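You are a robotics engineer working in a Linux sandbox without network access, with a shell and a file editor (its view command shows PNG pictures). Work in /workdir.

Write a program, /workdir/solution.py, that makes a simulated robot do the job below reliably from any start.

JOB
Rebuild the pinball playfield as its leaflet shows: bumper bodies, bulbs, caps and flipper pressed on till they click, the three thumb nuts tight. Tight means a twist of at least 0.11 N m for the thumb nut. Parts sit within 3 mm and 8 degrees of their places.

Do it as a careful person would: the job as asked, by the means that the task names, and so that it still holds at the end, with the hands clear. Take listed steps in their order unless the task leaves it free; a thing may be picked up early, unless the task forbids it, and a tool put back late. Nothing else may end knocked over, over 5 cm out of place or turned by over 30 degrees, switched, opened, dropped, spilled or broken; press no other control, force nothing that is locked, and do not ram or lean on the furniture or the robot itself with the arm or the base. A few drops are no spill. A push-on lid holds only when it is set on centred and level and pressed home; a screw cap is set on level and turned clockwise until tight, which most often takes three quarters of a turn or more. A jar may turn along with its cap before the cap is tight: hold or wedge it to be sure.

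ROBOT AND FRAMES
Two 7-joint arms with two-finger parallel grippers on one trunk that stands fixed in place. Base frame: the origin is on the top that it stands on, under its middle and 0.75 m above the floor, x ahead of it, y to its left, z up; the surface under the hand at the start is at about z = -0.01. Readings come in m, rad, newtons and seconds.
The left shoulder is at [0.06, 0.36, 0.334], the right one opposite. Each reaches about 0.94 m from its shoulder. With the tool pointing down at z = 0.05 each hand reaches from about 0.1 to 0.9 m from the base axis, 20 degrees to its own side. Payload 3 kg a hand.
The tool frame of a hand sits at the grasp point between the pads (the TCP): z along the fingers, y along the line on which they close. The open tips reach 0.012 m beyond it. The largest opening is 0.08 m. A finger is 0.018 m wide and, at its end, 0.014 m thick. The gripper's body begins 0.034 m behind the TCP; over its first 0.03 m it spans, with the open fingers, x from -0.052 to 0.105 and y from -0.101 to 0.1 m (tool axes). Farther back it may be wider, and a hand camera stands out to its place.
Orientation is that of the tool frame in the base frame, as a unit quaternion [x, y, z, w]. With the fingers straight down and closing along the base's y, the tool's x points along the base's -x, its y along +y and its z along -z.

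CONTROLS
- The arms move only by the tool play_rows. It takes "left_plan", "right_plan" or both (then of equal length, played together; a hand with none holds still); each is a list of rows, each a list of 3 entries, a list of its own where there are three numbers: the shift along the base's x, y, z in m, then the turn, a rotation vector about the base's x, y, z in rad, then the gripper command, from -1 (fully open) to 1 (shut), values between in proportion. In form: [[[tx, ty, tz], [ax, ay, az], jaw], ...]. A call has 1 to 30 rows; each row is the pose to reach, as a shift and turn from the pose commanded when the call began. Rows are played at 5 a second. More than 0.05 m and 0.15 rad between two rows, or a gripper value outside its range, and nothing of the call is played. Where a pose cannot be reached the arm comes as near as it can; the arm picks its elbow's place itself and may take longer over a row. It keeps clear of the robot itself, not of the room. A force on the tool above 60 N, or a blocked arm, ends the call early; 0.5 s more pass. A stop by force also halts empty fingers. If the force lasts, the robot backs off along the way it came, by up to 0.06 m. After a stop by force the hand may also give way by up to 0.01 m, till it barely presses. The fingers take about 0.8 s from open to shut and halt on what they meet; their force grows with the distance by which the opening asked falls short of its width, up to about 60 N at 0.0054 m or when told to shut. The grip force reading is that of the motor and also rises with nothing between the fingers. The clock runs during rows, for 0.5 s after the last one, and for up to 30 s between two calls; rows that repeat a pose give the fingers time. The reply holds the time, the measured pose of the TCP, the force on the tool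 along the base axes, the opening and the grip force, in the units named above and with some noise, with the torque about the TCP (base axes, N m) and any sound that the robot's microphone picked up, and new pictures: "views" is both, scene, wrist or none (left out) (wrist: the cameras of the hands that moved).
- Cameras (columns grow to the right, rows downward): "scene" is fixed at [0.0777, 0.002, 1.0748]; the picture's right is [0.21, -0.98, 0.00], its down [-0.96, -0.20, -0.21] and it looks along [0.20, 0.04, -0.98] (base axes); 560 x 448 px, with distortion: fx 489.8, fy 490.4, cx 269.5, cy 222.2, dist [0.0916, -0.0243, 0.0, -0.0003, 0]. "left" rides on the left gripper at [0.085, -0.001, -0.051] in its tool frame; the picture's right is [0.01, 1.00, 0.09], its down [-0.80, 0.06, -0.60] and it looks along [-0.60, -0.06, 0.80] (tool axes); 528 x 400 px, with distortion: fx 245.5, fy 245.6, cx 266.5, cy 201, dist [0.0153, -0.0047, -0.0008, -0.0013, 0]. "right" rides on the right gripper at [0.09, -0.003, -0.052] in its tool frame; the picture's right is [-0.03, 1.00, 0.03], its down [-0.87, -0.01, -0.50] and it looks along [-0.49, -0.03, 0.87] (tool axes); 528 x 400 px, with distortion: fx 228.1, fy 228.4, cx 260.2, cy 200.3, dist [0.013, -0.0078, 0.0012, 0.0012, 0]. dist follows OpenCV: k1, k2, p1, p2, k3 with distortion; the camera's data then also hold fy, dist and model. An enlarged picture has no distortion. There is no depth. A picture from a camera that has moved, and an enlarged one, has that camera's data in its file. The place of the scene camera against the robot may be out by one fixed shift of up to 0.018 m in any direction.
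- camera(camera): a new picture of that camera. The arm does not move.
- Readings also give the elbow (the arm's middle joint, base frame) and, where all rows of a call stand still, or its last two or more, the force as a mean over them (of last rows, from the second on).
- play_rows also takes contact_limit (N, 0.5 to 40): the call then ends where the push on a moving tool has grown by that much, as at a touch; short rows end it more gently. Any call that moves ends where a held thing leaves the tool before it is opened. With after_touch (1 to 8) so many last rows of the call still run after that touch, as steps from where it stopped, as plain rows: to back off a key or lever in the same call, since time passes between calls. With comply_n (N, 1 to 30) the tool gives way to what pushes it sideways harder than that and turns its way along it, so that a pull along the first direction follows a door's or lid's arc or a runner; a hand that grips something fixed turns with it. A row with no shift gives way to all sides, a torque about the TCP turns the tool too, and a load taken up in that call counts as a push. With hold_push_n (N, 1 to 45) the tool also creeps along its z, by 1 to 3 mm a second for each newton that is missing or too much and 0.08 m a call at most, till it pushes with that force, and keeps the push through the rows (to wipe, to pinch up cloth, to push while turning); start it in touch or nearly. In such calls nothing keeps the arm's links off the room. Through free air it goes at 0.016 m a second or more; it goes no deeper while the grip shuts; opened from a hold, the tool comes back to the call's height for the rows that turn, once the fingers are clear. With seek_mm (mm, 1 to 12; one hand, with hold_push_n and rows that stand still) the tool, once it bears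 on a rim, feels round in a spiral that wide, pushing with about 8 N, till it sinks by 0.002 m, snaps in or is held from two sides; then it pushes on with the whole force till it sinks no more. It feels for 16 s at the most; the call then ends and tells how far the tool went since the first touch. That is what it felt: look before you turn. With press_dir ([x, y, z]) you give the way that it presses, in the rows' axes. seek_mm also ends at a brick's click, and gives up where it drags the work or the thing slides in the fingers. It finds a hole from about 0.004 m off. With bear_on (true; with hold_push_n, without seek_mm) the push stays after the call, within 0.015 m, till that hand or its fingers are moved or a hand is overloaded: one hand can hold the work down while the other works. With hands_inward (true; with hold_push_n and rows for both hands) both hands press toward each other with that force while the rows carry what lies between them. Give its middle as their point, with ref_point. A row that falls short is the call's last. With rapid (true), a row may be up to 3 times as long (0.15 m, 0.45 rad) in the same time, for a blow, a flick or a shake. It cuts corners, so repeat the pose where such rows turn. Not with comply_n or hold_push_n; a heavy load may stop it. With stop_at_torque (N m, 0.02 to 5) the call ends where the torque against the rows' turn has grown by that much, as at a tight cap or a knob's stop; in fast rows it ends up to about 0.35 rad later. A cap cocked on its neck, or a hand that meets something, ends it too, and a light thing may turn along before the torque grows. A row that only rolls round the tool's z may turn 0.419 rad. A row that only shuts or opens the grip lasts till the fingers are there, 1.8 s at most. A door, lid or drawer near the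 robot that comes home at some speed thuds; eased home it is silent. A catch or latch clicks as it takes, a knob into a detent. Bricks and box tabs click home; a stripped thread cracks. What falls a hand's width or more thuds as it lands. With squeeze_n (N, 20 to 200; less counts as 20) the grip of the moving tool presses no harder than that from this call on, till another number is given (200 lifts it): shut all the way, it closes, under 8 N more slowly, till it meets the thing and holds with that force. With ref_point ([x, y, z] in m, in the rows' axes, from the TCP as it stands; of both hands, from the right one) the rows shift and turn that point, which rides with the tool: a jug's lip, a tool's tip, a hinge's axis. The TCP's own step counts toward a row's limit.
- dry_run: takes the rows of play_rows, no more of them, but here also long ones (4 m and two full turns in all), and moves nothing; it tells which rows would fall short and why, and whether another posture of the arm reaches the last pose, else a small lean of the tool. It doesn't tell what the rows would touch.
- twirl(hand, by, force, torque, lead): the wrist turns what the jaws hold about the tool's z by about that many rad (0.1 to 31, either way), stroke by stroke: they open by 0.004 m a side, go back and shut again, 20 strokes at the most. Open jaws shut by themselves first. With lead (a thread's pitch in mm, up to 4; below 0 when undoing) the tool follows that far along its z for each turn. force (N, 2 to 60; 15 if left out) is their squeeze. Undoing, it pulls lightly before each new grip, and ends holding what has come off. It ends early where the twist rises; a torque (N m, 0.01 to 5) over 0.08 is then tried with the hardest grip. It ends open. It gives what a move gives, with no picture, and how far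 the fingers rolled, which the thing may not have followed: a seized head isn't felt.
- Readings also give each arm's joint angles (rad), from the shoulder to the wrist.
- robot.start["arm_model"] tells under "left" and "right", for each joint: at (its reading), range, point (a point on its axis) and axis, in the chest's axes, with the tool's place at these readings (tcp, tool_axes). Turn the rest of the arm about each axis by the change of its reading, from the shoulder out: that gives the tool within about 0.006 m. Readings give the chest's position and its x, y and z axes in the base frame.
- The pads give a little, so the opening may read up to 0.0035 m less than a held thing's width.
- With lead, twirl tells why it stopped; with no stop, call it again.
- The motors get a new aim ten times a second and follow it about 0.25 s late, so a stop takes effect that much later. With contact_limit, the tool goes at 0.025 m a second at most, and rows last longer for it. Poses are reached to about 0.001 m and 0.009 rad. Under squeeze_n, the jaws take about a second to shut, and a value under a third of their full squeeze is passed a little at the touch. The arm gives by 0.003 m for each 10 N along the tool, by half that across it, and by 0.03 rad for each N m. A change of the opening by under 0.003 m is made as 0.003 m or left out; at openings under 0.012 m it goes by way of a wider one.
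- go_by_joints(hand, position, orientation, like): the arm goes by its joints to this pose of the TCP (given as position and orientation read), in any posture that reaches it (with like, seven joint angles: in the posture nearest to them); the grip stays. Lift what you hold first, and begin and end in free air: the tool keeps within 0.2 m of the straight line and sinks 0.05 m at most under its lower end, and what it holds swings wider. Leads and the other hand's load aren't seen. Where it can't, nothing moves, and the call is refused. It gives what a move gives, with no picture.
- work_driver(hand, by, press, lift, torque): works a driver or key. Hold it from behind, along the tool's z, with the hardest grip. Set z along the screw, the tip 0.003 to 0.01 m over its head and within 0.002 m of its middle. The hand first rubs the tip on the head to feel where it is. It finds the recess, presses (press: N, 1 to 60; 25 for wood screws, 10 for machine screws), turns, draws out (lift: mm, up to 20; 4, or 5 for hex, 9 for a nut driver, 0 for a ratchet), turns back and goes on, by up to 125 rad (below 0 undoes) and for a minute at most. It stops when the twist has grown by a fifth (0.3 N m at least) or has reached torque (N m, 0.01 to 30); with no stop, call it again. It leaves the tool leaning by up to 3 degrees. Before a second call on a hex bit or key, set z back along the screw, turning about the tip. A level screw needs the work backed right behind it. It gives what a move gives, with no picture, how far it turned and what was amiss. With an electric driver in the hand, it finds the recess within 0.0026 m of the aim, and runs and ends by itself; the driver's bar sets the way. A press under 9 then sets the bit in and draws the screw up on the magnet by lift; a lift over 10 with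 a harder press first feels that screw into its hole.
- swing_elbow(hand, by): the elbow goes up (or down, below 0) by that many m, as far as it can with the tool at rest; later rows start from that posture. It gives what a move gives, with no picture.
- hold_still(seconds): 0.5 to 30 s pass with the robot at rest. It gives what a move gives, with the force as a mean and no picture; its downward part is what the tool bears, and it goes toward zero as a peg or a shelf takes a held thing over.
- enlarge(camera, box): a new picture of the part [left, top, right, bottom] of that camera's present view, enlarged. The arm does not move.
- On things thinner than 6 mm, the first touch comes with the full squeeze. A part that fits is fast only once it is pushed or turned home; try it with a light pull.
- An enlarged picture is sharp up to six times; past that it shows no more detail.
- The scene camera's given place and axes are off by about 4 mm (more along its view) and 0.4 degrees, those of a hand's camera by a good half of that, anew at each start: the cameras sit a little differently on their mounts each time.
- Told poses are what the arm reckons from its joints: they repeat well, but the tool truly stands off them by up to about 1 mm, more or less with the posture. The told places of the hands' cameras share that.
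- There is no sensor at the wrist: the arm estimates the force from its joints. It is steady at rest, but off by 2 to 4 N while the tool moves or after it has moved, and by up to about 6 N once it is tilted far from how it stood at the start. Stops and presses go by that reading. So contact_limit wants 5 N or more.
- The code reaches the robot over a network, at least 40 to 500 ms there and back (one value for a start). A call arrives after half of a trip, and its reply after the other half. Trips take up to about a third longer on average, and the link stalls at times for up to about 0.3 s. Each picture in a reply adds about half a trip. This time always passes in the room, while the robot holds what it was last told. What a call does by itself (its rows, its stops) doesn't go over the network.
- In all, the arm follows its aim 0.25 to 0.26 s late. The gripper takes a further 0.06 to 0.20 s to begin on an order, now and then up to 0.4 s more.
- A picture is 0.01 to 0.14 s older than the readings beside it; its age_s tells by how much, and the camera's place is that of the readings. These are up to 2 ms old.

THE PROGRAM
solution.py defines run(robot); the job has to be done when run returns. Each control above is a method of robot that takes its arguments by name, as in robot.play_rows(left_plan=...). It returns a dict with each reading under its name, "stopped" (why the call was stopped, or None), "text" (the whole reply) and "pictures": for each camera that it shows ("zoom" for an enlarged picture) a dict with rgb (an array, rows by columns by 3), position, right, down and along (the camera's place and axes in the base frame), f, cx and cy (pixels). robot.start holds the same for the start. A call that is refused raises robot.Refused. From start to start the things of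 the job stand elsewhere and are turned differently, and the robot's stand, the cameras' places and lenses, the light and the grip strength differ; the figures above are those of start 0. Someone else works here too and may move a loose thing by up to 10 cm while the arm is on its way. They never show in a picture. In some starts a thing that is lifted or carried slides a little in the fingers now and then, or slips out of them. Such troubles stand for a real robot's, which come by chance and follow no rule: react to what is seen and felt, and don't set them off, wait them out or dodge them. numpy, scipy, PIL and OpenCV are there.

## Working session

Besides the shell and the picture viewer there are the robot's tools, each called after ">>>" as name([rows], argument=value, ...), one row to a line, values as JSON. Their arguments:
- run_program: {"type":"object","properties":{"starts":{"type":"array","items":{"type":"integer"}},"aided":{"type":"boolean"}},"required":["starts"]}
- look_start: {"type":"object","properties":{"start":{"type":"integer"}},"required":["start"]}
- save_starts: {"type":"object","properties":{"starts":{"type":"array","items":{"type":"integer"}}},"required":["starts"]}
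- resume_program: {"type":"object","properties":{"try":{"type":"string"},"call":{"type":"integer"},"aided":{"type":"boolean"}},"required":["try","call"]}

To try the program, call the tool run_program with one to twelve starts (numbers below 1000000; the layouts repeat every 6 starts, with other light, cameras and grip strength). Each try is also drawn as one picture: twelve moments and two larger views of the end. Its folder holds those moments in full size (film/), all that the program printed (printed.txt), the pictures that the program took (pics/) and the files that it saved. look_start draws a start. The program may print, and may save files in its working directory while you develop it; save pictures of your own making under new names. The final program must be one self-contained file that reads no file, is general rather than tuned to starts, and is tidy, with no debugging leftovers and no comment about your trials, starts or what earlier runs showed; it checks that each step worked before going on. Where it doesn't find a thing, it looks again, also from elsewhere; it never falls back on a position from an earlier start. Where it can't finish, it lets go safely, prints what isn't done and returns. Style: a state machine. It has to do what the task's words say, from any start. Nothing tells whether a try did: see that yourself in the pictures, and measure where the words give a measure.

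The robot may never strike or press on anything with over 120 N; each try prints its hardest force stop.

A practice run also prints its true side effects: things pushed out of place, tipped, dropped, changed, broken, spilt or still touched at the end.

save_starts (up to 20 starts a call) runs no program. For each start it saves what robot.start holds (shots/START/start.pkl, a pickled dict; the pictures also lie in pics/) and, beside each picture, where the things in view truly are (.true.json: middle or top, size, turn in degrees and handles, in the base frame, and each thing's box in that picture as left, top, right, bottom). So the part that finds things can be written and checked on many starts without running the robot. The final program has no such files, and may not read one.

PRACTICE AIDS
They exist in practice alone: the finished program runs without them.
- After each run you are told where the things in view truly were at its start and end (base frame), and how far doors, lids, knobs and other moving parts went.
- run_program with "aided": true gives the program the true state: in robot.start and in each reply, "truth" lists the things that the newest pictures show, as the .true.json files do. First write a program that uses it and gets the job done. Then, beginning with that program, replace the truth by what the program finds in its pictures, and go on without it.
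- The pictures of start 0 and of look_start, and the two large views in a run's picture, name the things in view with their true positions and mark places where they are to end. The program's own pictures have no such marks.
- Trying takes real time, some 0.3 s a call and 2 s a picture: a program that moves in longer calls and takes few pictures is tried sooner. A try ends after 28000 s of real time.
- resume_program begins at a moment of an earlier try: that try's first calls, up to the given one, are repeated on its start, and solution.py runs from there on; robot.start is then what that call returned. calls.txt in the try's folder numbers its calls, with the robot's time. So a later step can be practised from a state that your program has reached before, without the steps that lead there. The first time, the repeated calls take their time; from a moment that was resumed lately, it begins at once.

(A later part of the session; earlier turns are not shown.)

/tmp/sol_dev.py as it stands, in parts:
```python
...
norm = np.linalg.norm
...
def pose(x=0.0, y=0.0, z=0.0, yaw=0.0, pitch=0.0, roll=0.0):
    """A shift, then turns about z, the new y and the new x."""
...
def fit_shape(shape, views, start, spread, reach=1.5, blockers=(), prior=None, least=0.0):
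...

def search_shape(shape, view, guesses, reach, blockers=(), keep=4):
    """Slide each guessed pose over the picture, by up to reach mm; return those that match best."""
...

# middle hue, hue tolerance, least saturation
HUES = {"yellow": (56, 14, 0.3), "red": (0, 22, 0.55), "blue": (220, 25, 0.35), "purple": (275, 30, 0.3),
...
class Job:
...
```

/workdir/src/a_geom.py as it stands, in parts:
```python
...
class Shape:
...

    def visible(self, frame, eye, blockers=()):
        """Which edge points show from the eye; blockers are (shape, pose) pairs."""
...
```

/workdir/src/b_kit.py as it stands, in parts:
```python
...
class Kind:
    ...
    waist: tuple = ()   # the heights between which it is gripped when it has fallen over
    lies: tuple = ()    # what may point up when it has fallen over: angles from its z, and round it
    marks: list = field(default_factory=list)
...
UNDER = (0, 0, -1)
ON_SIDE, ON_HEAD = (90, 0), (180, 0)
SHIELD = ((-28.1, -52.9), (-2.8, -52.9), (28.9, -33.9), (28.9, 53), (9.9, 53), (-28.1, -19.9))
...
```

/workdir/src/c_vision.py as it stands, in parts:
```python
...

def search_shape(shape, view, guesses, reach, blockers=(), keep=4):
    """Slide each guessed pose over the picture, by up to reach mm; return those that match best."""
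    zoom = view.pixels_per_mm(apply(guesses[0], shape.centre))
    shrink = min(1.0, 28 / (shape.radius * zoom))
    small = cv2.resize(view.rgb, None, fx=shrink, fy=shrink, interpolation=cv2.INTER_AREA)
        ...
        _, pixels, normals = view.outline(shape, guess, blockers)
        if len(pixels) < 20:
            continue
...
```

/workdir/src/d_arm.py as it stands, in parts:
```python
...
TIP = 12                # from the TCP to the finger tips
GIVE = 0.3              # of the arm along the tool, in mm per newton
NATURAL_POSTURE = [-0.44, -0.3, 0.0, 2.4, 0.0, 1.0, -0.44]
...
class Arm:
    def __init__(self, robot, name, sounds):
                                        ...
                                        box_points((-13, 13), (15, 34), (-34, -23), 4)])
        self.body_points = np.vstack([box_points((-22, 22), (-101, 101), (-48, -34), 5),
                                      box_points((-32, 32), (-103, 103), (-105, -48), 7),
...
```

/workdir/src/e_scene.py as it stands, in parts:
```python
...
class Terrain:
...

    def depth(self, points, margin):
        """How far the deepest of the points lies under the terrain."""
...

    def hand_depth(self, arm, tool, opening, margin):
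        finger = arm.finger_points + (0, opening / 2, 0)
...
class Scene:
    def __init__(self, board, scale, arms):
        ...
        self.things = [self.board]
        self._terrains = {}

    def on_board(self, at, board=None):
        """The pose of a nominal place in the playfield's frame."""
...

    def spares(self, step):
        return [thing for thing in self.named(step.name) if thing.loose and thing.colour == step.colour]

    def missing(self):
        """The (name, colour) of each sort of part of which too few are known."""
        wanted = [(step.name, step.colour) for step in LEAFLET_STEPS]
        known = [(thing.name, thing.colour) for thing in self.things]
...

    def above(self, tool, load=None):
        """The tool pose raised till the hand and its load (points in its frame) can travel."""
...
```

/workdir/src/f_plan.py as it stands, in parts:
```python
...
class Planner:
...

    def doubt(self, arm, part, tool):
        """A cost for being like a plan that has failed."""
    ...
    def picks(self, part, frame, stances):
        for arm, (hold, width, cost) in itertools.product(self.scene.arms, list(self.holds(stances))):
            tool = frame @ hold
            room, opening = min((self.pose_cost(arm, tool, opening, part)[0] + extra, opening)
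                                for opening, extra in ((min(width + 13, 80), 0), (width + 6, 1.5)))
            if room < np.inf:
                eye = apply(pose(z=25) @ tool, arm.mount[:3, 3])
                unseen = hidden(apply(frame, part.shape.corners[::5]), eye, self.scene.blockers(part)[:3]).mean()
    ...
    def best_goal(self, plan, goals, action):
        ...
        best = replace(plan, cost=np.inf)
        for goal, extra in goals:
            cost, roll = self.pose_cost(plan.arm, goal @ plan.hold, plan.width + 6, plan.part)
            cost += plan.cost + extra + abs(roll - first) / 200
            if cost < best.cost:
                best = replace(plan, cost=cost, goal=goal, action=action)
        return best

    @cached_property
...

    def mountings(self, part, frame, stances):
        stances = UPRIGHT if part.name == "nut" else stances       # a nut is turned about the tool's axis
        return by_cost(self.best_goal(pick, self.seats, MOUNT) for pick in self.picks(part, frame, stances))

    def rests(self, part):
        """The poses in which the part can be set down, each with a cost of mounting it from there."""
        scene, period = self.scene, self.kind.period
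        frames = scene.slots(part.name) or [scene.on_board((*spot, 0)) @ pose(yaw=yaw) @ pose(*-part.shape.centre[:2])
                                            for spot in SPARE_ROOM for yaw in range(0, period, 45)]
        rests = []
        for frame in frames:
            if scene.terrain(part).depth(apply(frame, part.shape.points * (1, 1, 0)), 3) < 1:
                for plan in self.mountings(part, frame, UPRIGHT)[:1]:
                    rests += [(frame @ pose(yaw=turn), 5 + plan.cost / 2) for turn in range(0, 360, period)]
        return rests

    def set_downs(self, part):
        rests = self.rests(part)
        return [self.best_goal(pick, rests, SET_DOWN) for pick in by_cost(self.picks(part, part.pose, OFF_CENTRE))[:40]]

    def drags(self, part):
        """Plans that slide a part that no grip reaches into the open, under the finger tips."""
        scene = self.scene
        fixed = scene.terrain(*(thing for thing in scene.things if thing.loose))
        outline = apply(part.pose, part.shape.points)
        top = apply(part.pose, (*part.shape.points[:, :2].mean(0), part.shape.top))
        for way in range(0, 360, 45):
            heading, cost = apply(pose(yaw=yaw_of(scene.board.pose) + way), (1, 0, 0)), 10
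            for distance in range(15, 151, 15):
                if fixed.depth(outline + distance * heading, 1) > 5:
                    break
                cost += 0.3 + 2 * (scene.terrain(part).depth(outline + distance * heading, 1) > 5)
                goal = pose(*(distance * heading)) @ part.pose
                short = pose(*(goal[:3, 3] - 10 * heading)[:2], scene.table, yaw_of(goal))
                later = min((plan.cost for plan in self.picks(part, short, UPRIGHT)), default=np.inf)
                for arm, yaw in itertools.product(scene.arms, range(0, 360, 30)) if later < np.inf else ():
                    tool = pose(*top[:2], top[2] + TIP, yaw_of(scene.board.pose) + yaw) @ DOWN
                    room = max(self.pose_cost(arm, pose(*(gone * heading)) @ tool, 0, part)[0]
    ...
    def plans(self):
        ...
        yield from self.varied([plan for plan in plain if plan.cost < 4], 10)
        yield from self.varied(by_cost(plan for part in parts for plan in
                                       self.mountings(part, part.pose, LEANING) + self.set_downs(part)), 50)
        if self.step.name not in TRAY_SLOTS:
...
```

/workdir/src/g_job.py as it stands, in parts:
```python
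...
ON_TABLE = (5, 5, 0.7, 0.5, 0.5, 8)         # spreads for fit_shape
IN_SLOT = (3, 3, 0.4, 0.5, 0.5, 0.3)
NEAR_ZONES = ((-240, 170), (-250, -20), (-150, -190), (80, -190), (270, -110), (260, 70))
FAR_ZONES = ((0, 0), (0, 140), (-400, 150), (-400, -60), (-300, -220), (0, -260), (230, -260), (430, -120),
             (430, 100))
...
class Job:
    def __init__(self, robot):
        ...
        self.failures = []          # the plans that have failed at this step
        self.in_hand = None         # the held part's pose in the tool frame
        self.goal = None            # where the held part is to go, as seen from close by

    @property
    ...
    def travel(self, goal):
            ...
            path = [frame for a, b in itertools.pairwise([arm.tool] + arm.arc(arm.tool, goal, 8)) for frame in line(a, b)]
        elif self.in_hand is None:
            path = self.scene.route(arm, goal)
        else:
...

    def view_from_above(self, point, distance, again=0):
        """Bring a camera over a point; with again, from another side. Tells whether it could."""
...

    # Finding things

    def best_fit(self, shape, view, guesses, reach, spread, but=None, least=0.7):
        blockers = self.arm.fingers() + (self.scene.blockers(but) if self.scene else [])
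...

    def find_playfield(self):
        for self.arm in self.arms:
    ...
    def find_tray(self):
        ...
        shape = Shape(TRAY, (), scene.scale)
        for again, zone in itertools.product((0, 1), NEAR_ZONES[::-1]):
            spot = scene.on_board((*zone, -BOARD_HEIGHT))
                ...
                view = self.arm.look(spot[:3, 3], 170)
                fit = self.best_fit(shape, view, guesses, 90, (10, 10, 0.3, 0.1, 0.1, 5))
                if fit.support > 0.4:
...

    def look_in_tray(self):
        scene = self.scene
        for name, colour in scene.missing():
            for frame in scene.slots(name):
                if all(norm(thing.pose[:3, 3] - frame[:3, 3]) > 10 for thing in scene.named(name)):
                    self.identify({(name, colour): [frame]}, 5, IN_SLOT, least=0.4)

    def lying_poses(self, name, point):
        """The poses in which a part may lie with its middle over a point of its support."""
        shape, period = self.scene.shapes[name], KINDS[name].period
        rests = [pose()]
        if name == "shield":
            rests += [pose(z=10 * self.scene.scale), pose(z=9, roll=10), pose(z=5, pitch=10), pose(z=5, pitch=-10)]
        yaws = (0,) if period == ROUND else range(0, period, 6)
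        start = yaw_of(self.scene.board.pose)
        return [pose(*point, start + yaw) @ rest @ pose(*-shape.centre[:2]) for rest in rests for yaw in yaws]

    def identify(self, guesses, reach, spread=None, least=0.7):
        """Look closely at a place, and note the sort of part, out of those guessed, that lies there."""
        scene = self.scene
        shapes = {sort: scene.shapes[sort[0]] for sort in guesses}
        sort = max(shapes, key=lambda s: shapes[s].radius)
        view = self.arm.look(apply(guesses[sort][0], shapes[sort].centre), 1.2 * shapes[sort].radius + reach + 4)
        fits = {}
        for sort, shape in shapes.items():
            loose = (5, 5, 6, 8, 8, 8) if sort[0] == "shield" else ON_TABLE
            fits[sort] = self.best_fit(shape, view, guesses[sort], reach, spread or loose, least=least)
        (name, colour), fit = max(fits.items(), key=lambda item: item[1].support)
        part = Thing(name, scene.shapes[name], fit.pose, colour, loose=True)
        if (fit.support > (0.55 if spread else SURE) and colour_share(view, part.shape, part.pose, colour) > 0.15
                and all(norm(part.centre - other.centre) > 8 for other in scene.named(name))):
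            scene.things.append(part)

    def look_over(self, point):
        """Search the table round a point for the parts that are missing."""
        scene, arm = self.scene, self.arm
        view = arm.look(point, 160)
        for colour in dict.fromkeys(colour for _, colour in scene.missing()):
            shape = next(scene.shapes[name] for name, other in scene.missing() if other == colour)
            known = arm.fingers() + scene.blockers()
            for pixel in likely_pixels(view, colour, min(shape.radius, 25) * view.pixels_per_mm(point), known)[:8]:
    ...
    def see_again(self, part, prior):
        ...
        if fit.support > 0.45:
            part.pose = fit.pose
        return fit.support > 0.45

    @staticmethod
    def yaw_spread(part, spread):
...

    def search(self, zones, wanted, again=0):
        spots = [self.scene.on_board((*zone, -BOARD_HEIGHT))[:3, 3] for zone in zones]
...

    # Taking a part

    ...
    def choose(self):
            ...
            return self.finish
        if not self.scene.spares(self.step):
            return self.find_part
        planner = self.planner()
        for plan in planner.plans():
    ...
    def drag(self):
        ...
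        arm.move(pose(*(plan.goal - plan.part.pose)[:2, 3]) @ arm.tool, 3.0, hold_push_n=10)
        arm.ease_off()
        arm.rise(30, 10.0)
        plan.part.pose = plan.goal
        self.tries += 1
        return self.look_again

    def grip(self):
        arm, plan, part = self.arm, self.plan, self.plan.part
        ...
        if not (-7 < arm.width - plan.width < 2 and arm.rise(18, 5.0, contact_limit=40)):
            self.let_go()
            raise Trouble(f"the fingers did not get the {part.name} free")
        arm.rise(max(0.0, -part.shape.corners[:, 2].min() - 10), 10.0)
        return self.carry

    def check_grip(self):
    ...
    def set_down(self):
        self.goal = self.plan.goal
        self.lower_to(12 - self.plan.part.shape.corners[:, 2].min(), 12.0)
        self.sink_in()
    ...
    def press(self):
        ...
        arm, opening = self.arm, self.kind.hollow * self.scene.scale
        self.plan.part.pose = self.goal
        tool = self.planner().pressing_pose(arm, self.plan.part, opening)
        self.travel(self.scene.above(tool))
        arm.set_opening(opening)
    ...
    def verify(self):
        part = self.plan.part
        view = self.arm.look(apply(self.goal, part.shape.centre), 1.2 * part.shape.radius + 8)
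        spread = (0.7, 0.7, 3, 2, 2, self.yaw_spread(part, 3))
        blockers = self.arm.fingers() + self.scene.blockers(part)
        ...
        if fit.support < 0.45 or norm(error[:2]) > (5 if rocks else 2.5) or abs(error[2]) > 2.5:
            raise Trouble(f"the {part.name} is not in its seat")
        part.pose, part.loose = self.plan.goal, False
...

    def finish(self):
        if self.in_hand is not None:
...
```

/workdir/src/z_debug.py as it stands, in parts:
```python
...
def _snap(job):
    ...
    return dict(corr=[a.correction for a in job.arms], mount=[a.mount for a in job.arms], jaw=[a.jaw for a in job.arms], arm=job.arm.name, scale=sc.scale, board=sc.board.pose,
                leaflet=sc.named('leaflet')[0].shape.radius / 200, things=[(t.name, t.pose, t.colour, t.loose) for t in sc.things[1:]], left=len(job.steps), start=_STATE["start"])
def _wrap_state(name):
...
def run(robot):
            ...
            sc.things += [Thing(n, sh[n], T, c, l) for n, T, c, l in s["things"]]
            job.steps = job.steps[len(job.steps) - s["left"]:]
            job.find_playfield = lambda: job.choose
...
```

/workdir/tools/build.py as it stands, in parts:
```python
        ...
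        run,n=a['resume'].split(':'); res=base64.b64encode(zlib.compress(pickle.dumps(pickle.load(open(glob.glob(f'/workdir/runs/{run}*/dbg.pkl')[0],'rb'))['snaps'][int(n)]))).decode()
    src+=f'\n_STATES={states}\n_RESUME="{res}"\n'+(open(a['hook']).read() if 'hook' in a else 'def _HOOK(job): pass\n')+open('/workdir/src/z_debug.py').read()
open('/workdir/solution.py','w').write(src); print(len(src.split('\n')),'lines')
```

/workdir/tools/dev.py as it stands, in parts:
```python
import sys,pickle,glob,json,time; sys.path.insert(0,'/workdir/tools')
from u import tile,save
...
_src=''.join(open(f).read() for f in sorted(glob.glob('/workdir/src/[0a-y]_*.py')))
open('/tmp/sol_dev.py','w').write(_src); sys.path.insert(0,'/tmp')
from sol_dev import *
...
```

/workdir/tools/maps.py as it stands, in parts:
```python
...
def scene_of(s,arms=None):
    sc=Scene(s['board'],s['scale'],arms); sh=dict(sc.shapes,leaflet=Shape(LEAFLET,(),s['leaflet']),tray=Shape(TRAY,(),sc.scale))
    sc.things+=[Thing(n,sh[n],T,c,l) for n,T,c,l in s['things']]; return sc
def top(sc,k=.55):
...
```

View /tmp/v.png

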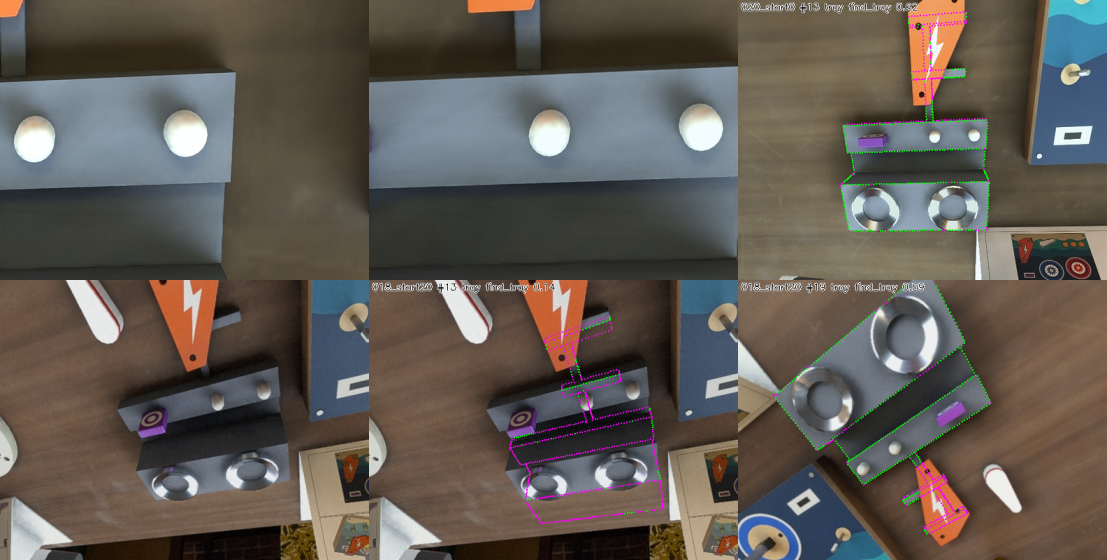

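```bash
cd /workdir/tools && cat > /tmp/t2.py <<'E'
import sys; sys.path.insert(0,'/workdir/tools')
from rv import *
import sol_dev
src=open('/tmp/sol_dev.py').read(); i=src.index('def search_shape'); j=src.index('# middle hue')
for r in ['018_start%d'%k for k in (20,26,24,18,22)]+['014_start14','011_start2']:
  R=Run(r); fs=[i for i,f in enumerate(R.fits) if f['name']=='tray']; f=R.fits[fs[0]]; T=R.fits[fs[-1]]['pose']; v=R.views(fs[0])[0]; sh=R.shape('tray',f['scale']); bl=R.blockers(fs[0])
  s=R.snaps[min(R.snaps)]; spot=s['board']@pose(*(s['scale']*np.array([260,70,-40])))
  o=[r,'truth %.2f'%fit_shape(sh,[v],T,(10,10,.3,.1,.1,5),5,bl,least=.7).support]
  for px in (28,45,60):
    ns=dict(vars(sol_dev)); exec(src[i:j].replace('28 /','%d /'%px),ns); t=time.time()
    c=ns['search_shape'](sh,v,[spot@pose(yaw=y) for y in range(0,360,5)],90,bl,8)
    o+=[px,[round(norm((x-T)[:3,3])) for x in c],'%.1fs'%(time.time()-t)]
  print(*o)
E
python3 /tmp/t2.py; grep -h "fit#.* cap" ../runs/018_start2{3,6}/log.txt | cut -c1-150 | awk '$3<0.5'
```

```text
018_start20 truth 0.65 28 [58, 57, 57, 57, 42, 41, 126, 114] 0.2s 45 [1, 60, 57, 44, 63, 39, 33, 58] 0.4s 60 [3, 60, 59, 62, 66, 41, 7, 141] 0.5s
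018_start26 truth 0.56 28 [43, 58, 4, 116, 62, 107, 61, 110] 0.3s 45 [40, 5, 61, 63, 62, 118, 59, 116] 0.4s 60 [4, 41, 62, 64, 61, 117, 59, 119] 0.5s
018_start24 truth 0.60 28 [1, 56, 36, 62, 116, 5, 85, 11] 0.2s 45 [2, 59, 5, 3, 84, 154, 10, 64] 0.3s 60 [2, 60, 2, 155, 84, 10, 146, 4] 0.5s
018_start18 truth 0.59 28 [2, 7, 45, 36, 126, 129, 140, 7] 0.2s 45 [1, 7, 158, 140, 45, 10, 162, 124] 0.3s 60 [1, 6, 161, 141, 10, 19, 160, 1] 0.5s
018_start22 truth 0.65 28 [1, 11, 5, 3, 21, 102, 4, 30] 0.2s 45 [1, 6, 11, 1, 3, 140, 12, 113] 0.3s 60 [0, 1, 7, 7, 5, 116, 138, 42] 0.5s
014_start14 truth 0.59 28 [59, 60, 59, 59, 58, 124, 115, 40] 0.2s 45 [61, 3, 63, 7, 17, 127, 61, 116] 0.4s 60 [61, 3, 64, 37, 17, 130, 64, 66] 0.5s
011_start2 truth 0.62 28 [60, 1, 45, 63, 116, 112, 66, 141] 0.3s 45 [3, 3, 15, 64, 63, 142, 70, 109] 0.4s 60 [3, 4, 18, 58, 143, 63, 101, 5] 0.5s
    fit#31 cap 0.14 [272.62 360.59  -9.89 -93.84   0.14   0.05] d [ 0.07 -1.72  0.07  0.14 -0.06  0.52]
    fit#36 cap 0.49 [445.56 239.08  -9.22 -94.76   0.26   0.08] d [ 0.3   0.04  0.74  0.25 -0.1  -0.39]
    fit#37 cap 0.16 [509.59 184.42  -9.89 -94.94   0.02  -0.03] d [ 1.09  1.94  0.07  0.02  0.03 -0.58]
    fit#38 cap 0.08 [407.7  442.31  -9.95 -96.1   -0.04  -0.01] d [ 0.28 -1.52  0.01 -0.04  0.02 -1.73]
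    fit#41 cap 0.20 [535.93 313.83  -9.8  -94.35   0.15  -0.09] d [-0.82  2.11  0.17  0.16  0.08  0.01]
    fit#42 cap 0.30 [523.27 200.31  -9.92 -96.65   0.08  -0.06] d [ 1.06  1.13  0.04  0.09  0.06 -2.28]
    fit#43 cap 0.10 [534.74 401.95  -9.91 -94.22   0.02   0.04] d [ 1.01  0.37  0.05  0.01 -0.04  0.15]
    fit#44 cap 0.11 [596.93 397.32  -9.85 -95.45  -0.     0.  ] d [-0.32  0.2   0.11 -0.   -0.   -1.09]
    fit#20 cap 0.12 [ 359.17 -166.34   -1.34  -84.29   -0.01    0.01] d [-1.27  0.11  0.1  -0.01 -0.01 -4.81]
    fit#22 cap 0.10 [ 403.11 -182.42   -1.49  -74.86    0.11    0.05] d [-1.47  0.02 -0.06  0.11 -0.02  4.61]
    fit#24 cap 0.11 [ 361.59 -142.72   -1.31  -79.8     0.03   -0.04] d [-1.29 -0.87  0.13  0.02  0.04 -0.32]
    fit#39 cap 0.42 [354.25 276.15  -1.41 -76.11   0.     0.  ] d [-0.05  0.32  0.02  0.   -0.    3.36]
    fit#40 cap 0.11 [431.17 270.64  -1.44 -79.33  -0.    -0.03] d [-0.29  1.42  0.   -0.01  0.03  0.14]
    fit#41 cap 0.27 [441.05 294.53  -1.3  -80.08  -0.     0.07] d [ 1.82  0.91  0.13  0.01 -0.07 -0.61]
    fit#42 cap 0.06 [240.33 476.89  -1.44 -80.39   0.    -0.01] d [-2.02  1.04  0.    0.    0.01 -0.91]
    fit#46 cap 0.27 [440.83 294.66  -1.12 -79.22  -0.15   0.05] d [ 0.11  1.57  0.32 -0.13 -0.08  0.25]
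```

```bash
cd /workdir/tools && python3 rv.py 018_23 42 018_26 41 46 k=0.7; grep -h "fit#.* cap" ../runs/018_start2{3,6}/log.txt | cut -c1-100 | awk '$3>0.6' | awk '{k=int($4*1)} 1' | sed -n '1,3p;12,16p'
```

```text
    fit#45 cap 0.98 [535.64 319.71  -9.95 -92.83   0.19  -0.02] d [0.4  0.03 0.01 0.19 0.01 1.54]
    fit#94 cap 0.99 [526.44 202.71  -9.95 -93.37  -0.19   0.35] d [-0.84  0.05  0.01 -0.21 -0.33  0.
    fit#95 cap 0.98 [526.89 202.91  -9.69 -93.37  -0.11   0.44] d [-0.73  0.05  0.26  0.07 -0.1  -0.
    fit#106 cap 0.99 [ 440.48   -7.55   83.85 -139.41    0.11   -0.02] d [ 0.07  0.11 -0.35  0.1  -0
    fit#45 cap 0.99 [442.26 427.7   -1.57 -76.45   0.06   0.03] d [-1.28  1.11 -0.13  0.06 -0.02  3.
    fit#52 cap 0.99 [443.87 296.87  -1.8  -75.85  -0.18  -0.01] d [ 2.38  1.41 -0.36 -0.18 -0.03  3.
    fit#105 cap 0.99 [444.77 297.68  -1.62 -75.85  -0.14   0.14] d [ 0.37 -0.13  0.18  0.08 -0.13  0
    fit#106 cap 0.98 [444.66 297.27  -1.56 -75.85  -0.11   0.15] d [-1.03  0.22  0.24  0.11 -0.13  0
```

View /tmp/v.png

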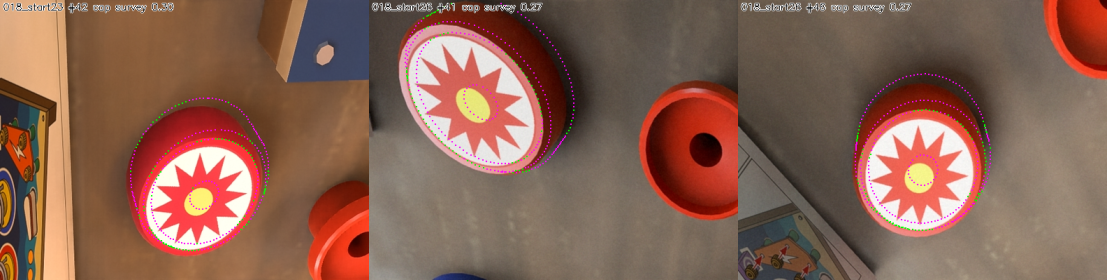

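```bash
cd /workdir/tools && cat > /tmp/e3.py <<'E'
import sys; sys.path.insert(0,'/workdir/tools')
from ed import F
g=F('a_geom.py')
g.rep('''    def visible(self''','''    def resting(self, point, turn, lie=(0, 0)):
        """The pose with the middle over a point and the lowest corner level with it.

        The lie tells what points up before the turn: by its angle from the shape's z, and round it.
        """
        frame = turn @ pose(pitch=-lie[0]) @ pose(yaw=-lie[1])
        x, y, _ = apply(frame, self.centre)
        return pose(*np.subtract(point, (x, y, apply(frame, self.corners)[:, 2].min()))) @ frame

    def visible(self''')
k=F('b_kit.py')
k.rep("ON_SIDE, ON_HEAD = (90, 0), (180, 0)","ON_FOOT, ON_SIDE, ON_HEAD = (0, 0), (90, 0), (180, 0)")
k.rep("# what may point up when it has fallen over: angles from its z, and round it","# how it may lie then")
v=F('c_vision.py')
v.rep("blockers=(), keep=4):\n    \"\"\"Slide each guessed pose over the picture, by up to reach mm; return those that match best.\"\"\"",
 "blockers=(), detail=28, keep=4):\n    \"\"\"Slide each guessed pose over the picture, by up to reach mm; return those that match best.\n\n    The picture is shrunk till the shape has a radius of `detail` pixels.\n    \"\"\"")
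v.rep("min(1.0, 28 /","min(1.0, detail /").rep("len(pixels) < 20","len(pixels) < 10")

s=F('e_scene.py')
s.between("    def depth(self","    def hand_depth",'''    def ground(self, points, margin):
        cols, rows = np.round(points[:, :2] - self.CORNER).astype(int).T
        return self.maps[margin][rows.clip(0, self.CELLS[0] - 1), cols.clip(0, self.CELLS[1] - 1)]

    def depth(self, points, margin):
        """How far the deepest of the points lies under the terrain."""
        return (self.ground(points, margin) - points[:, 2]).max()

''')
s.rep('''        self._terrains = {}

''','''        self.spare_room = [self.on_board((*spot, 0))[:3, 3] for spot in SPARE_ROOM]
        self.pick_up_places = []                            # on the table; free once their parts are taken
        self._terrains = {}

''')
s.between("    def spares(self","    def missing",'''    def spares(self, step):
        """The loose parts that will do for a step; one that is on its seat already rules out the others."""
        parts = [thing for thing in self.named(step.name) if thing.loose and thing.colour == step.colour]
        return [part for part in parts if norm((part.pose - self.on_board(step.seat))[:2, 3]) < 15] or parts

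''')
s.rep('''    def above(self''','''    def supports(self, spot):
        """Points on the one or two main levels round a spot."""
        around = np.vstack([circle(r, 0, *spot[:2], sides=12) for r in (6, 16)])
        levels, counts = np.unique(self.terrain().ground(around, 1).round(1), return_counts=True)
        return [np.r_[spot[:2], z] for z in levels[np.argsort(-counts)][:2]]

    def lying_poses(self, name, points, lie=ON_FOOT, lean=0):
        """The poses of a part that lies on one of the points, level or leaning to any side."""
        spins = KINDS[name].period == ROUND
        level_on_end = lie in (ON_FOOT, ON_HEAD) and not lean
        leans = ((lean, 0), (-lean, 0), (0, lean), (0, -lean))[:1 if not lean else 2 if spins else 4]
        turns = [self.shapes[name].resting((0, 0, 0), pose(pitch=pitch, roll=roll), lie) for pitch, roll in leans]
        yaws = range(0, 360 if not level_on_end else 1 if spins else KINDS[name].period, 6)
        return [pose(*point, yaw_of(self.board.pose) + yaw) @ turn for point in points for turn in turns for yaw in yaws]

    def guided_poses(self, name, spot):
        """The poses near a spot in which a slot of the tray or a seat holds this sort of part."""
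        seats = [self.on_board(step.seat) @ pose(z=share * KINDS[name].entry)
                 for step in LEAFLET_STEPS if step.name == name for share in (0, 0.5)]
        return [frame for frame in self.slots(name) + seats
                if norm((apply(frame, self.shapes[name].centre) - spot)[:2]) < 30]

    def settled(self, part, eye):
        """A part's measured pose; if it is nearly level on what is under it, slid along the line of sight onto that."""
        level = twist(np.r_[0, 0, 0, np.cross(part.pose[:3, 2], (0, 0, 1))], part.centre) @ part.pose
        depth = self.terrain(part).depth(apply(level, part.shape.points * (0.85, 0.85, 0)), 1)
        sight = eye - part.centre
        return pose(*(depth * sight / sight[2])) @ level if part.pose[2, 2] > 0.9986 and abs(depth) < 3 else part.pose

    def above(self''')

p=F('f_plan.py')
p.rep('''    def doubt(self''','''    def fallen_holds(self, shape, frame, stances):
        """The same for a fallen part: as deep on its waist as the ground allows, now and once it is turned."""
        up = frame[2, :3]
        shifts = np.array(list(itertools.product(range(-10, 11), (0,), np.arange(-16, -3, 0.5))))[:, None]
        for grip in self.kind.grips:
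            waist = self.scene.scale * np.linspace(*[(*grip.at[:2], z) for z in self.kind.waist], 20)
            first = np.degrees(np.arctan2(up[1], up[0])) if grip.across == ANY_WAY else 0
            for across, half, pitch in itertools.product(grip.across[::2], (-90, 90), dict(stances)):
                side = pose(*waist.mean(0), first + across + half)
                x, y, z = up @ side[:3, :3]
                if abs(y) > 0.4:
                    continue
                tool = side @ pose(pitch=np.degrees(np.arctan2(x, z))) @ DOWN @ pose(pitch=pitch)
                tips = apply(tool, shifts + [(-9, 0, TIP), (9, 0, TIP)])
                clear = tips[..., 2] > 0.8
                for down in (-up, side[:3, 0] * np.sign(side[:3, 0] @ tool[:3, 2])):
                    clear &= tips @ down < (shape.corners @ down).max() - 0.8
                on_pad = (abs(apply(inv(tool), waist) - shifts - (0, 0, 4)) < (8.8, 1, 7.8)).all(2).mean(1)
                bite = on_pad * clear.all(1) - norm(shifts[:, 0] + (0, 0, 4), axis=1) / 200
                if bite.max() > 0.2:
                    yield (tool @ pose(*shifts[bite.argmax(), 0]), self.scene.scale * grip.width,
                           4 + abs(pitch) / 15 + 3 * (1 - bite.max()))

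    def doubt(self''')
p.rep('''        for arm, (hold, width, cost) in itertools.product(self.scene.arms, list(self.holds(stances))):
''','''        holds = self.fallen_holds(part.shape, frame, stances) if fallen(frame) else self.holds(stances)
        for arm, (hold, width, cost) in itertools.product(self.scene.arms, holds):
''')
p.rep('''            if room < np.inf:
                eye''','''            if room < np.inf and apply(inv(hold), part.shape.corners)[:, 2].min() > -PALM + 2:
                eye''')
p.rep('''        for goal, extra in goals:
            cost, roll = self.pose_cost(plan.arm, goal @ plan.hold, plan.width + 6, plan.part)
            cost += plan.cost + extra + abs(roll - first) / 200
            if cost < best.cost:
                best = replace(plan, cost=cost, goal=goal, action=action)
        return best
''','''        x, y, z = (np.array([goal[2, :3] for goal, _ in goals]).reshape(-1, 3) @ plan.hold[:3, :3]).T
        for goal, extra in itertools.compress(goals, (z < -0.45) & (abs(y) < 0.3)):
            cost, roll = self.pose_cost(plan.arm, goal @ plan.hold, plan.width + 6, plan.part)
            cost += plan.cost + extra + abs(roll - first) / 200
            if cost < best.cost:
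                best = replace(plan, cost=cost, goal=goal, action=action)
        return best
'''.replace("x, y, z = (np","_, y, z = (np"))
p.between("    def mountings(self","    def drags(self",'''    def mountings(self, part, frame, stances):
        if fallen(frame) and part.name not in TRAY_SLOTS:
            return []
        stances = UPRIGHT if part.name == "nut" else stances       # a nut is turned about the tool's axis
        return by_cost(self.best_goal(pick, self.seats, MOUNT) for pick in self.picks(part, frame, stances))

    def spots(self, part):
        return self.scene.spare_room + (self.scene.pick_up_places if fallen(part.pose) else [])

    def rests(self, part):
        """The poses in which the part can be stood, each with a cost of mounting it from there."""
        scene, period = self.scene, self.kind.period
        frames = scene.slots(part.name) or [part.shape.resting(spot, pose(yaw=yaw_of(scene.board.pose) + yaw))
                                            for spot in self.spots(part) for yaw in range(0, period, 45)]
        rests = []
        for frame in frames:
            if scene.terrain(part).depth(apply(frame, part.shape.points * (1, 1, 0)), 3) < 1:
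                for plan in self.mountings(part, frame, UPRIGHT)[:1]:
                    rests += [(frame @ pose(yaw=turn), 5 + plan.cost / 2) for turn in range(0, 360, period)]
        return rests

    def side_rests(self, part):
        """The poses in which the part can be laid on its side, each with a cost of standing it up from there."""
        rests = []
        for spot, lie, yaw in itertools.product(self.spots(part), set(self.kind.lies) - {ON_HEAD}, range(0, 360, 45)):
            frame = part.shape.resting(spot, pose(yaw=yaw), lie)
            if self.scene.terrain(part).depth(apply(frame, part.shape.points), 6) < 1:
                picks = by_cost(pick for pick in self.picks(part, frame, LEANING[-1:]) if pick.hold[2, 2] < -0.7)
                rests += [(frame @ pose(yaw=turn), 15 + pick.cost)
                          for pick in picks[:1] for turn in range(0, 360, self.kind.period)]
        return rests

    def set_downs(self, part, rests):
        plans = (self.best_goal(pick, rests, SET_DOWN) for pick in by_cost(self.picks(part, part.pose, OFF_CENTRE)))
        return list(itertools.islice((plan for plan in plans if plan.cost < np.inf), 15 if fallen(part.pose) else 40))

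''')
p.rep("later = min((plan.cost for plan in self.picks(part, short, UPRIGHT)), default=np.inf)","later = min((plan.cost for plan in self.mountings(part, short, UPRIGHT)), default=np.inf)")
p.between('''        yield from self.varied(by_cost(plan for part in parts for plan in
''',"    @staticmethod",'''        yield from self.varied(by_cost(plan for part in parts for plan in self.mountings(part, part.pose, LEANING)
                                       + self.set_downs(part, self.rests(part))), 50)
        for part in parts:
            if fallen(part.pose):
                yield from self.varied(by_cost(self.set_downs(part, self.side_rests(part))), 20)
            elif part.name not in TRAY_SLOTS:
                yield from self.varied(by_cost(self.drags(part)), 20)

''')
F('d_arm.py').rep("GIVE = 0.3 ","PALM = 34               # and back to the gripper's body\nGIVE = 0.3 ").rep("(-101, 101), (-48, -34)","(-101, 101), (-48, -PALM)")

j=F('g_job.py')
j.rep('''IN_SLOT = (3, 3, 0.4, 0.5, 0.5, 0.3)
''','''IN_SLOT = (3, 3, 0.4, 0.5, 0.5, 0.3)
ASKEW = (5, 5, 6, 8, 8, 8)
''')
j.rep('''        self.goal = None            #''','''        self.lost = []              # the parts that are no longer where they were
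        self.sights = []            # the points looked at from above, each with the direction to the camera
        self.goal = None            #''')
j.between("    def view_from_above","    # Finding things",'''    def view_from_above(self, point, distance, again=False):
        """Bring a camera over a point; with again, from another side than last time. Tells whether it could."""
        last = [way for spot, way in self.sights if again and norm(spot - point) < 40][-1:]
        options = []
        for arm, roll, tilt in itertools.product(self.arms, range(-135, 136, 45), (12, -15)):
            tool = arm.aimed(point, distance, roll, tilt)
            way = unit(apply(tool, arm.mount[:3, 3]) - point)
            if tool[2, 3] > self.scene.cruise + TIP:
                cost = arm.strain(tool) + 3 * self.scene.terrain().tightness(arm, pose(z=-15) @ tool, 80)
                cost += abs(arm.side * roll - arm.to_polar(arm.tool)[3]) / 100 + 2 * (arm is not self.arm) + (tilt < 0)
                options.append((cost + sum(15 * max(0, 0.6 - norm(way - other)) for other in last), arm, tool, way))
        for cost, arm, tool, way in sorted(options, key=lambda option: option[0])[:6]:
            if cost < np.inf:
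                self.use(arm)
                if arm.can_follow(arm.arc(self.scene.above(arm.tool), tool, 6)):
                    arm.set_opening(80)
                    self.travel(tool)
                    self.sights.append((point, way))
                    return True
        return False

''')
j.between("    def best_fit(self","    def find_playfield",'''    def best_fit(self, shape, view, guesses, reach, spread, but=None, least=0.7, **options):
        blockers = self.arm.fingers() + (self.scene.blockers(but) if self.scene else [])
        starts = search_shape(shape, view, guesses, reach, blockers if reach < 10 else (), **options)
        fits = [fit_shape(shape, [view], start, spread, max(1.5, shape.radius / 20), blockers, least=least)
                for start in starts]
        return max(fits, key=lambda fit: fit.support, default=Fit(guesses[0]))

''')
j.rep("90, (10, 10, 0.3, 0.1, 0.1, 5))","90, (10, 10, 0.3, 0.1, 0.1, 5), detail=55, keep=8)")
j.rep("for again, zone in itertools.product((0, 1)","for again, zone in itertools.product((False, True)")
j.between("    def look_in_tray","    def search(self",'''    def look_in_tray(self):
        scene = self.scene
        for name, colour in scene.missing():
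            for frame in scene.slots(name):
                if all(norm(thing.pose[:3, 3] - frame[:3, 3]) > 10 for thing in scene.named(name)):
                    part = Thing(name, scene.shapes[name], frame, colour, loose=True)
                    view = self.close_look(part, 9)
                    fit = self.best_fit(part.shape, view, [frame], 5, IN_SLOT, least=0.4)
                    if fit.support > 0.55:
                        self.note(replace(part, pose=fit.pose), view)

    def close_look(self, part, margin):
        return self.arm.look(part.centre, 1.2 * part.shape.radius + margin)

    def note(self, part, view):
        """Add a part to the scene, if it has its colour and is not known yet; tells whether it was added."""
        scene = self.scene
        new = all(norm(part.centre - other.centre) > 8 for other in scene.named(part.name))
        if new and colour_share(view, part.shape, part.pose, part.colour) > 0.15:
            scene.things.append(part)
            part.pose = scene.settled(part, view.eye)
        return part in scene.things

    def likely_spots(self, view, point, name, colour):
        """The places on the table round a point where the colours hint at such a part."""
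        scene, shape = self.scene, self.scene.shapes[name]
        radius = min(shape.radius, 25) * view.pixels_per_mm(point)
        pixels = likely_pixels(view, colour, radius, self.arm.fingers() + scene.blockers())[:8]
        for spot in (view.on_level(pixel, scene.table + max(0.7 * shape.top, 12)) for pixel in pixels):
            if norm(spot - point) < 230 and not hidden(spot[None], view.eye, scene.blockers())[0]:
                yield np.r_[spot[:2], scene.table]

    def identify(self, names, colour, spot):
        """Look closely at a spot, and note which of these parts stands there."""
        scene = self.scene
        parts = [Thing(name, scene.shapes[name], pose(*spot), colour, loose=True) for name in names]
        largest = max(parts, key=lambda part: part.shape.radius)
        reach = min(8 + 0.8 * largest.shape.radius, 32)
        view, fits = self.close_look(largest, 0.7 * reach + 4), {}
        for part in parts:
            guesses, spread = scene.lying_poses(part.name, [spot]), ON_TABLE
            if part.name == "shield":       # it lies on its stand, or half on it
                guesses += [pose(z=10) @ guess for guess in guesses] + scene.lying_poses(part.name, [spot], lean=10)
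                spread = ASKEW
            fits[part] = self.best_fit(part.shape, view, guesses, reach, spread)
        part, fit = max(fits.items(), key=lambda item: item[1].support)
        part.pose = fit.pose
        if fit.support > SURE and self.note(part, view):
            scene.pick_up_places.append(np.r_[part.centre[:2], scene.table])

    def look_over(self, point):
        """Search the table round a point for the parts that are missing."""
        def names(colour):
            return [name for name, other in self.scene.missing() if other == colour]

        view = self.arm.look(point, 160)
        for colour in dict.fromkeys(colour for _, colour in self.scene.missing()):
            for spot in self.likely_spots(view, point, names(colour)[0], colour):
                if names(colour):
                    self.identify(names(colour), colour, spot)

    def see_again(self, part, prior):
        """Measure a known part once more; tells whether it is still there, for all that can be seen."""
        askew = part.name == "shield"
        spread = (3, 3, 3, 4, 4, 5) if askew else (3, 3, 0.4, 0.5, 0.5, self.yaw_spread(part, 5))
        view = self.close_look(part, 8)
        fit = self.best_fit(part.shape, view, [prior], 5, spread, part, least=0.4)
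        if fit.support > 0.45:
            part.pose = fit.pose
            if askew:
                part.pose = self.scene.settled(part, view.eye)
            return True
        in_sight = view.outline(part.shape, prior, self.arm.fingers() + self.scene.blockers(part))[0]
        return len(in_sight) < 0.4 * len(part.shape.visible(prior, view.eye))

    @staticmethod
    def yaw_spread(part, spread):
        """From above, nothing shows how a round part that stands on end is turned."""
        is_round = KINDS[part.name].period == ROUND or (part.name == "ring" and not fallen(part.pose))
        return 0.01 if is_round and abs(part.pose[2, 2]) > 0.99 else spread

''')
j.between("    def search(self","    # Taking a part",'''    def search(self, zones, wanted, look, again=False):
        spots = [self.scene.on_board((*zone, -BOARD_HEIGHT))[:3, 3] for zone in zones]
        while spots and wanted():
            spots.sort(key=lambda spot: -norm(spot[:2] - self.arm.tool[:2, 3]))
            spot = spots.pop()
            if self.view_from_above(spot, 330, again):
                look(spot)

    def survey(self):
        self.search(NEAR_ZONES, self.scene.missing, self.look_over)
        return self.choose

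    def find_part(self):
        """Look for the step's part from other sides and farther out, and at last for one that has fallen over."""
        def wanted():
            return not self.scene.spares(self.step)

        for again in (False, True):
            if wanted() and self.step.name in TRAY_SLOTS:
                if self.view_from_above(self.scene.named("tray")[0].centre, 300, again):
                    self.look_in_tray()
            self.search(NEAR_ZONES, wanted, self.look_over, True)
            self.search(FAR_ZONES, wanted, self.look_over, again)
        part = Thing(self.step.name, self.scene.shapes[self.step.name], pose(), self.step.colour, loose=True)
        self.search(NEAR_ZONES + FAR_ZONES, wanted, lambda spot: self.comb(part, spot, 0, []))
        if wanted():
            print(f"no {self.step.colour} {self.step.name} was found")
            return self.finish
        return self.choose

    # Finding a part that has fallen or was moved: it may lie any way up, and on anything

    def find_lost_part(self):
        part, dismissed = self.lost.pop(0), []
        spot = np.r_[part.centre[:2], self.scene.table]
        for again in (False, True, True):
            if self.view_from_above(spot, 330, again) and self.comb(part, spot, 130, dismissed):
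                break
        return self.choose

    def comb(self, part, point, radius, dismissed):
        """Try the likely spots and a grid round a point, then inspect the best; tells whether the part was found."""
        grid = [point + (*shift, 0) for shift in itertools.product(range(-160, 161, 40), repeat=2) if norm(shift) < radius]
        grid.sort(key=lambda spot: norm(spot - point))
        leads = []
        for spot in [*grid[:1], *self.likely_spots(self.arm.look(point, 200), point, part.name, part.colour), *grid[1:]]:
            support, lead = self.glance(part, spot)
            if support > 0.3 and all(norm(lead.centre - place) > 15 for place in dismissed):
                leads.append((support, lead))
                if support > 0.8:
                    break
        for _ in range(3):
            if leads:
                best = max(leads, key=lambda lead: lead[0])[1]
                if self.inspect(best):
                    return True
                dismissed.append(best.centre)
                leads = [lead for lead in leads if norm(lead[1].centre - best.centre) > 15]
        return False

    def glance(self, part, spot):
        """How well the part fits what lies near a spot, and the part as it would lie there."""
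        scene, points = self.scene, self.scene.supports(spot)
        guesses = [frame for lie in (ON_FOOT, *KINDS[part.name].lies) for frame in scene.lying_poses(part.name, points, lie)]
        view = self.close_look(replace(part, pose=guesses[0]), 30)
        fit = self.best_fit(part.shape, view, guesses + scene.guided_poses(part.name, spot), 25, ASKEW, keep=6)
        coloured = colour_share(view, part.shape, fit.pose, part.colour) > 0.15
        return fit.support * coloured, replace(part, pose=fit.pose)

    def inspect(self, part):
        """Look from two sides, which tells whether the part is there, how it lies and how high."""
        scene, shape, points = self.scene, part.shape, self.scene.supports(part.centre)
        groups = [(scene.lying_poses(part.name, points, lie, lean), ASKEW if lean else ON_TABLE)
                  for lie in (ON_FOOT, *KINDS[part.name].lies) for lean in (0, 20)]
        groups += [(scene.guided_poses(part.name, part.centre), IN_SLOT), ([part.pose], ASKEW)]
        if not self.view_from_above(part.centre, 240):
            return False
        first = self.close_look(part, 25)
        guesses = [(self.best_fit(shape, first, frames, 20, spread), spread) for frames, spread in groups if frames]
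        guesses.sort(key=lambda guess: -guess[0].support)
        if guesses[0][0].support < 0.5 or not self.view_from_above(part.centre, 240, again=True):
            return False
        second, blockers = self.close_look(replace(part, pose=guesses[0][0].pose), 25), scene.blockers()
        fits = []
        for guess, spread in guesses[:6]:
            ray = unit(apply(guess.pose, shape.centre) - first.eye)
            start = self.best_fit(shape, second, [pose(*(d * ray)) @ guess.pose for d in range(-36, 37, 2)], 0.5, spread)
            frame = fit_shape(shape, [first, second], start.pose, (5, 5, 8, *spread[3:]), 2, blockers).pose
            support = np.mean([fit_shape(shape, [view], frame, (0.5,) * 6, 1, blockers, least=0.6).support
                               for view in (first, second)])
            fits.append(Fit(frame, support - 0.07 * (spread is ASKEW) - 0.02 * fallen(frame)))
        fit = max(fits, key=lambda fit: fit.support)
        return fit.support > 0.55 and self.note(replace(part, pose=fit.pose), first)

    def lose(self, part):
        if part in self.scene.things:
            self.scene.things.remove(part)
            self.lost.append(part)

''')
j.rep('''        if not self.scene.spares(self.step):
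            return self.find_part
''','''        if self.lost:
            return self.find_lost_part
        if not self.scene.spares(self.step):
            return self.find_part
''')
j.rep('''        plan.part.pose = plan.goal
        self.tries += 1''','''        plan.part.pose = plan.goal
        self.lose(plan.part)
        self.tries += 1''')
j.rep('''        arm.ease_off()
        arm.set_opening(0)
''','''        arm.ease_off()
        gap = (part.pose - plan.goal)[:3, 3]
        if part.name == "nut" and plan.action == MOUNT and norm(gap[:2]) < 2.5 and gap[2] < self.kind.entry - 2:
            self.goal = plan.goal       # it is on its thread already
            return self.tighten
        arm.set_opening(0)
''')
j.rep('''            self.let_go()
            raise Trouble(f"the fingers did not get''','''            self.let_go()
            self.lose(part)
            raise Trouble(f"the fingers did not get''')
j.rep('''            self.in_hand = None
            raise Trouble(f"the {self.step.name} has slipped''','''            self.in_hand = None
            self.lose(self.plan.part)
            raise Trouble(f"the {self.step.name} has slipped''')
j.rep("self.lower_to(12 - self.plan.part.shape.corners[:, 2].min(), 12.0)","self.lower_to(12 - (0 if fallen(self.goal) else self.plan.part.shape.corners[:, 2].min()), 12.0)")
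j.rep('''        self.let_go()
        self.tries += 1
''','''        self.let_go()
        if fallen(self.goal):           # it may roll
            self.lose(self.plan.part)
        self.tries += 1
''')
j.rep('''        view = self.arm.look(apply(self.goal, part.shape.centre), 1.2 * part.shape.radius + 8)
''','''        part.pose = self.goal
        view = self.close_look(part, 8)
''')
j.rep('''        part.pose = fit.pose
        error =''','''        error =''')
j.rep('''            raise Trouble(f"the {part.name} is not in its seat")''','''            self.lose(part)
            raise Trouble(f"the {part.name} is not in its seat")''')
j.between("        if self.in_hand is None:\n            self.arm.move(self.scene.above(self.arm.tool), 12.0)","    def finish",'''        jammed = "out of reach" in str(self.arm.stopped)
        self.arm.move(self.scene.above(self.arm.tool, None if self.in_hand is None else self.plan.load), 8.0)
        if jammed:
            self.arm.unwind()
        if self.in_hand is None:
            return self.look_again if self.plan else self.choose
        return self.change_grip if sum(plan is self.plan for plan in self.failures) > 1 else self.carry

    def look_again(self):
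        """See whether the part and those round it are still there."""
        scene, part = self.scene, self.plan.part
        spot = np.r_[part.centre[:2], scene.table]
        near = [thing for thing in scene.things if thing.loose and norm((thing.centre - spot)[:2]) < 120]
        if not self.view_from_above(spot, 330):
            self.lose(part)
            return self.choose
        for thing in near:
            if not self.see_again(thing, thing.pose):
                self.lose(thing)
        return self.choose

''')
d=F('z_debug.py')
d.rep("left=len(job.steps),","left=len(job.steps), places=list(sc.pick_up_places), lost=[(t.name, t.pose, t.colour) for t in job.lost],")
d.rep('''            job.steps = job.steps[len''','''            sc.pick_up_places = s.get("places", []); job.lost = [Thing(n, sh[n], T, c, True) for n, T, c in s.get("lost", [])]
            job.steps = job.steps[len''')
E
python3 /tmp/e3.py && sed -i "s/for n,T,c,l in s\['things'\]\]; return sc/for n,T,c,l in s['things']]; sc.pick_up_places=s.get('places') or [np.r_[t.centre[:2],sc.table] for t in sc.things if t.loose and t.name not in TRAY_SLOTS]; return sc/" maps.py && time python3 offline.py
```

```text
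0 skirt:r5/p-0/3s target:r4/p-0/0s flipper:r9/p15/1s shield:l4/p-0/1s
1 target:r4/p-0/0s flipper:l9/p15/1s post:r5/p-0/1s shield:l15/p9/DRAG/1s[ 244. -106.] nut:r8/p-0/2s
2 skirt:r5/p-0/5s skirt:r15/p-15/2s body:r5/p-15/1s target:l4/p-0/0s flipper:r6/p-0/1s post:r6/p-15/1s shield:l5/p-0/1s
3 skirt:r5/p-0/3s target:r5/p-0/0s flipper:l9/p-0/SET DOWN/1s nut:l26/p15/SET DOWN/1s
4 skirt:r10/p-15/3s target:r4/p-0/0s flipper:l7/p-0/1s post:r5/p-0/1s shield:l5/p-0/1s nut:l10/p-0/2s
5 skirt:r6/p-0/6s skirt:r9/p-15/3s target:r5/p-0/0s flipper:l11/p-0/SET DOWN/1s flipper:r4/p-0/1s post:r5/p-15/1s shield:l6/p-0/0s nut:l26/p15/SET DOWN/1s
real	1m3.260s
user	1m2.219s
sys	0m0.193s
```

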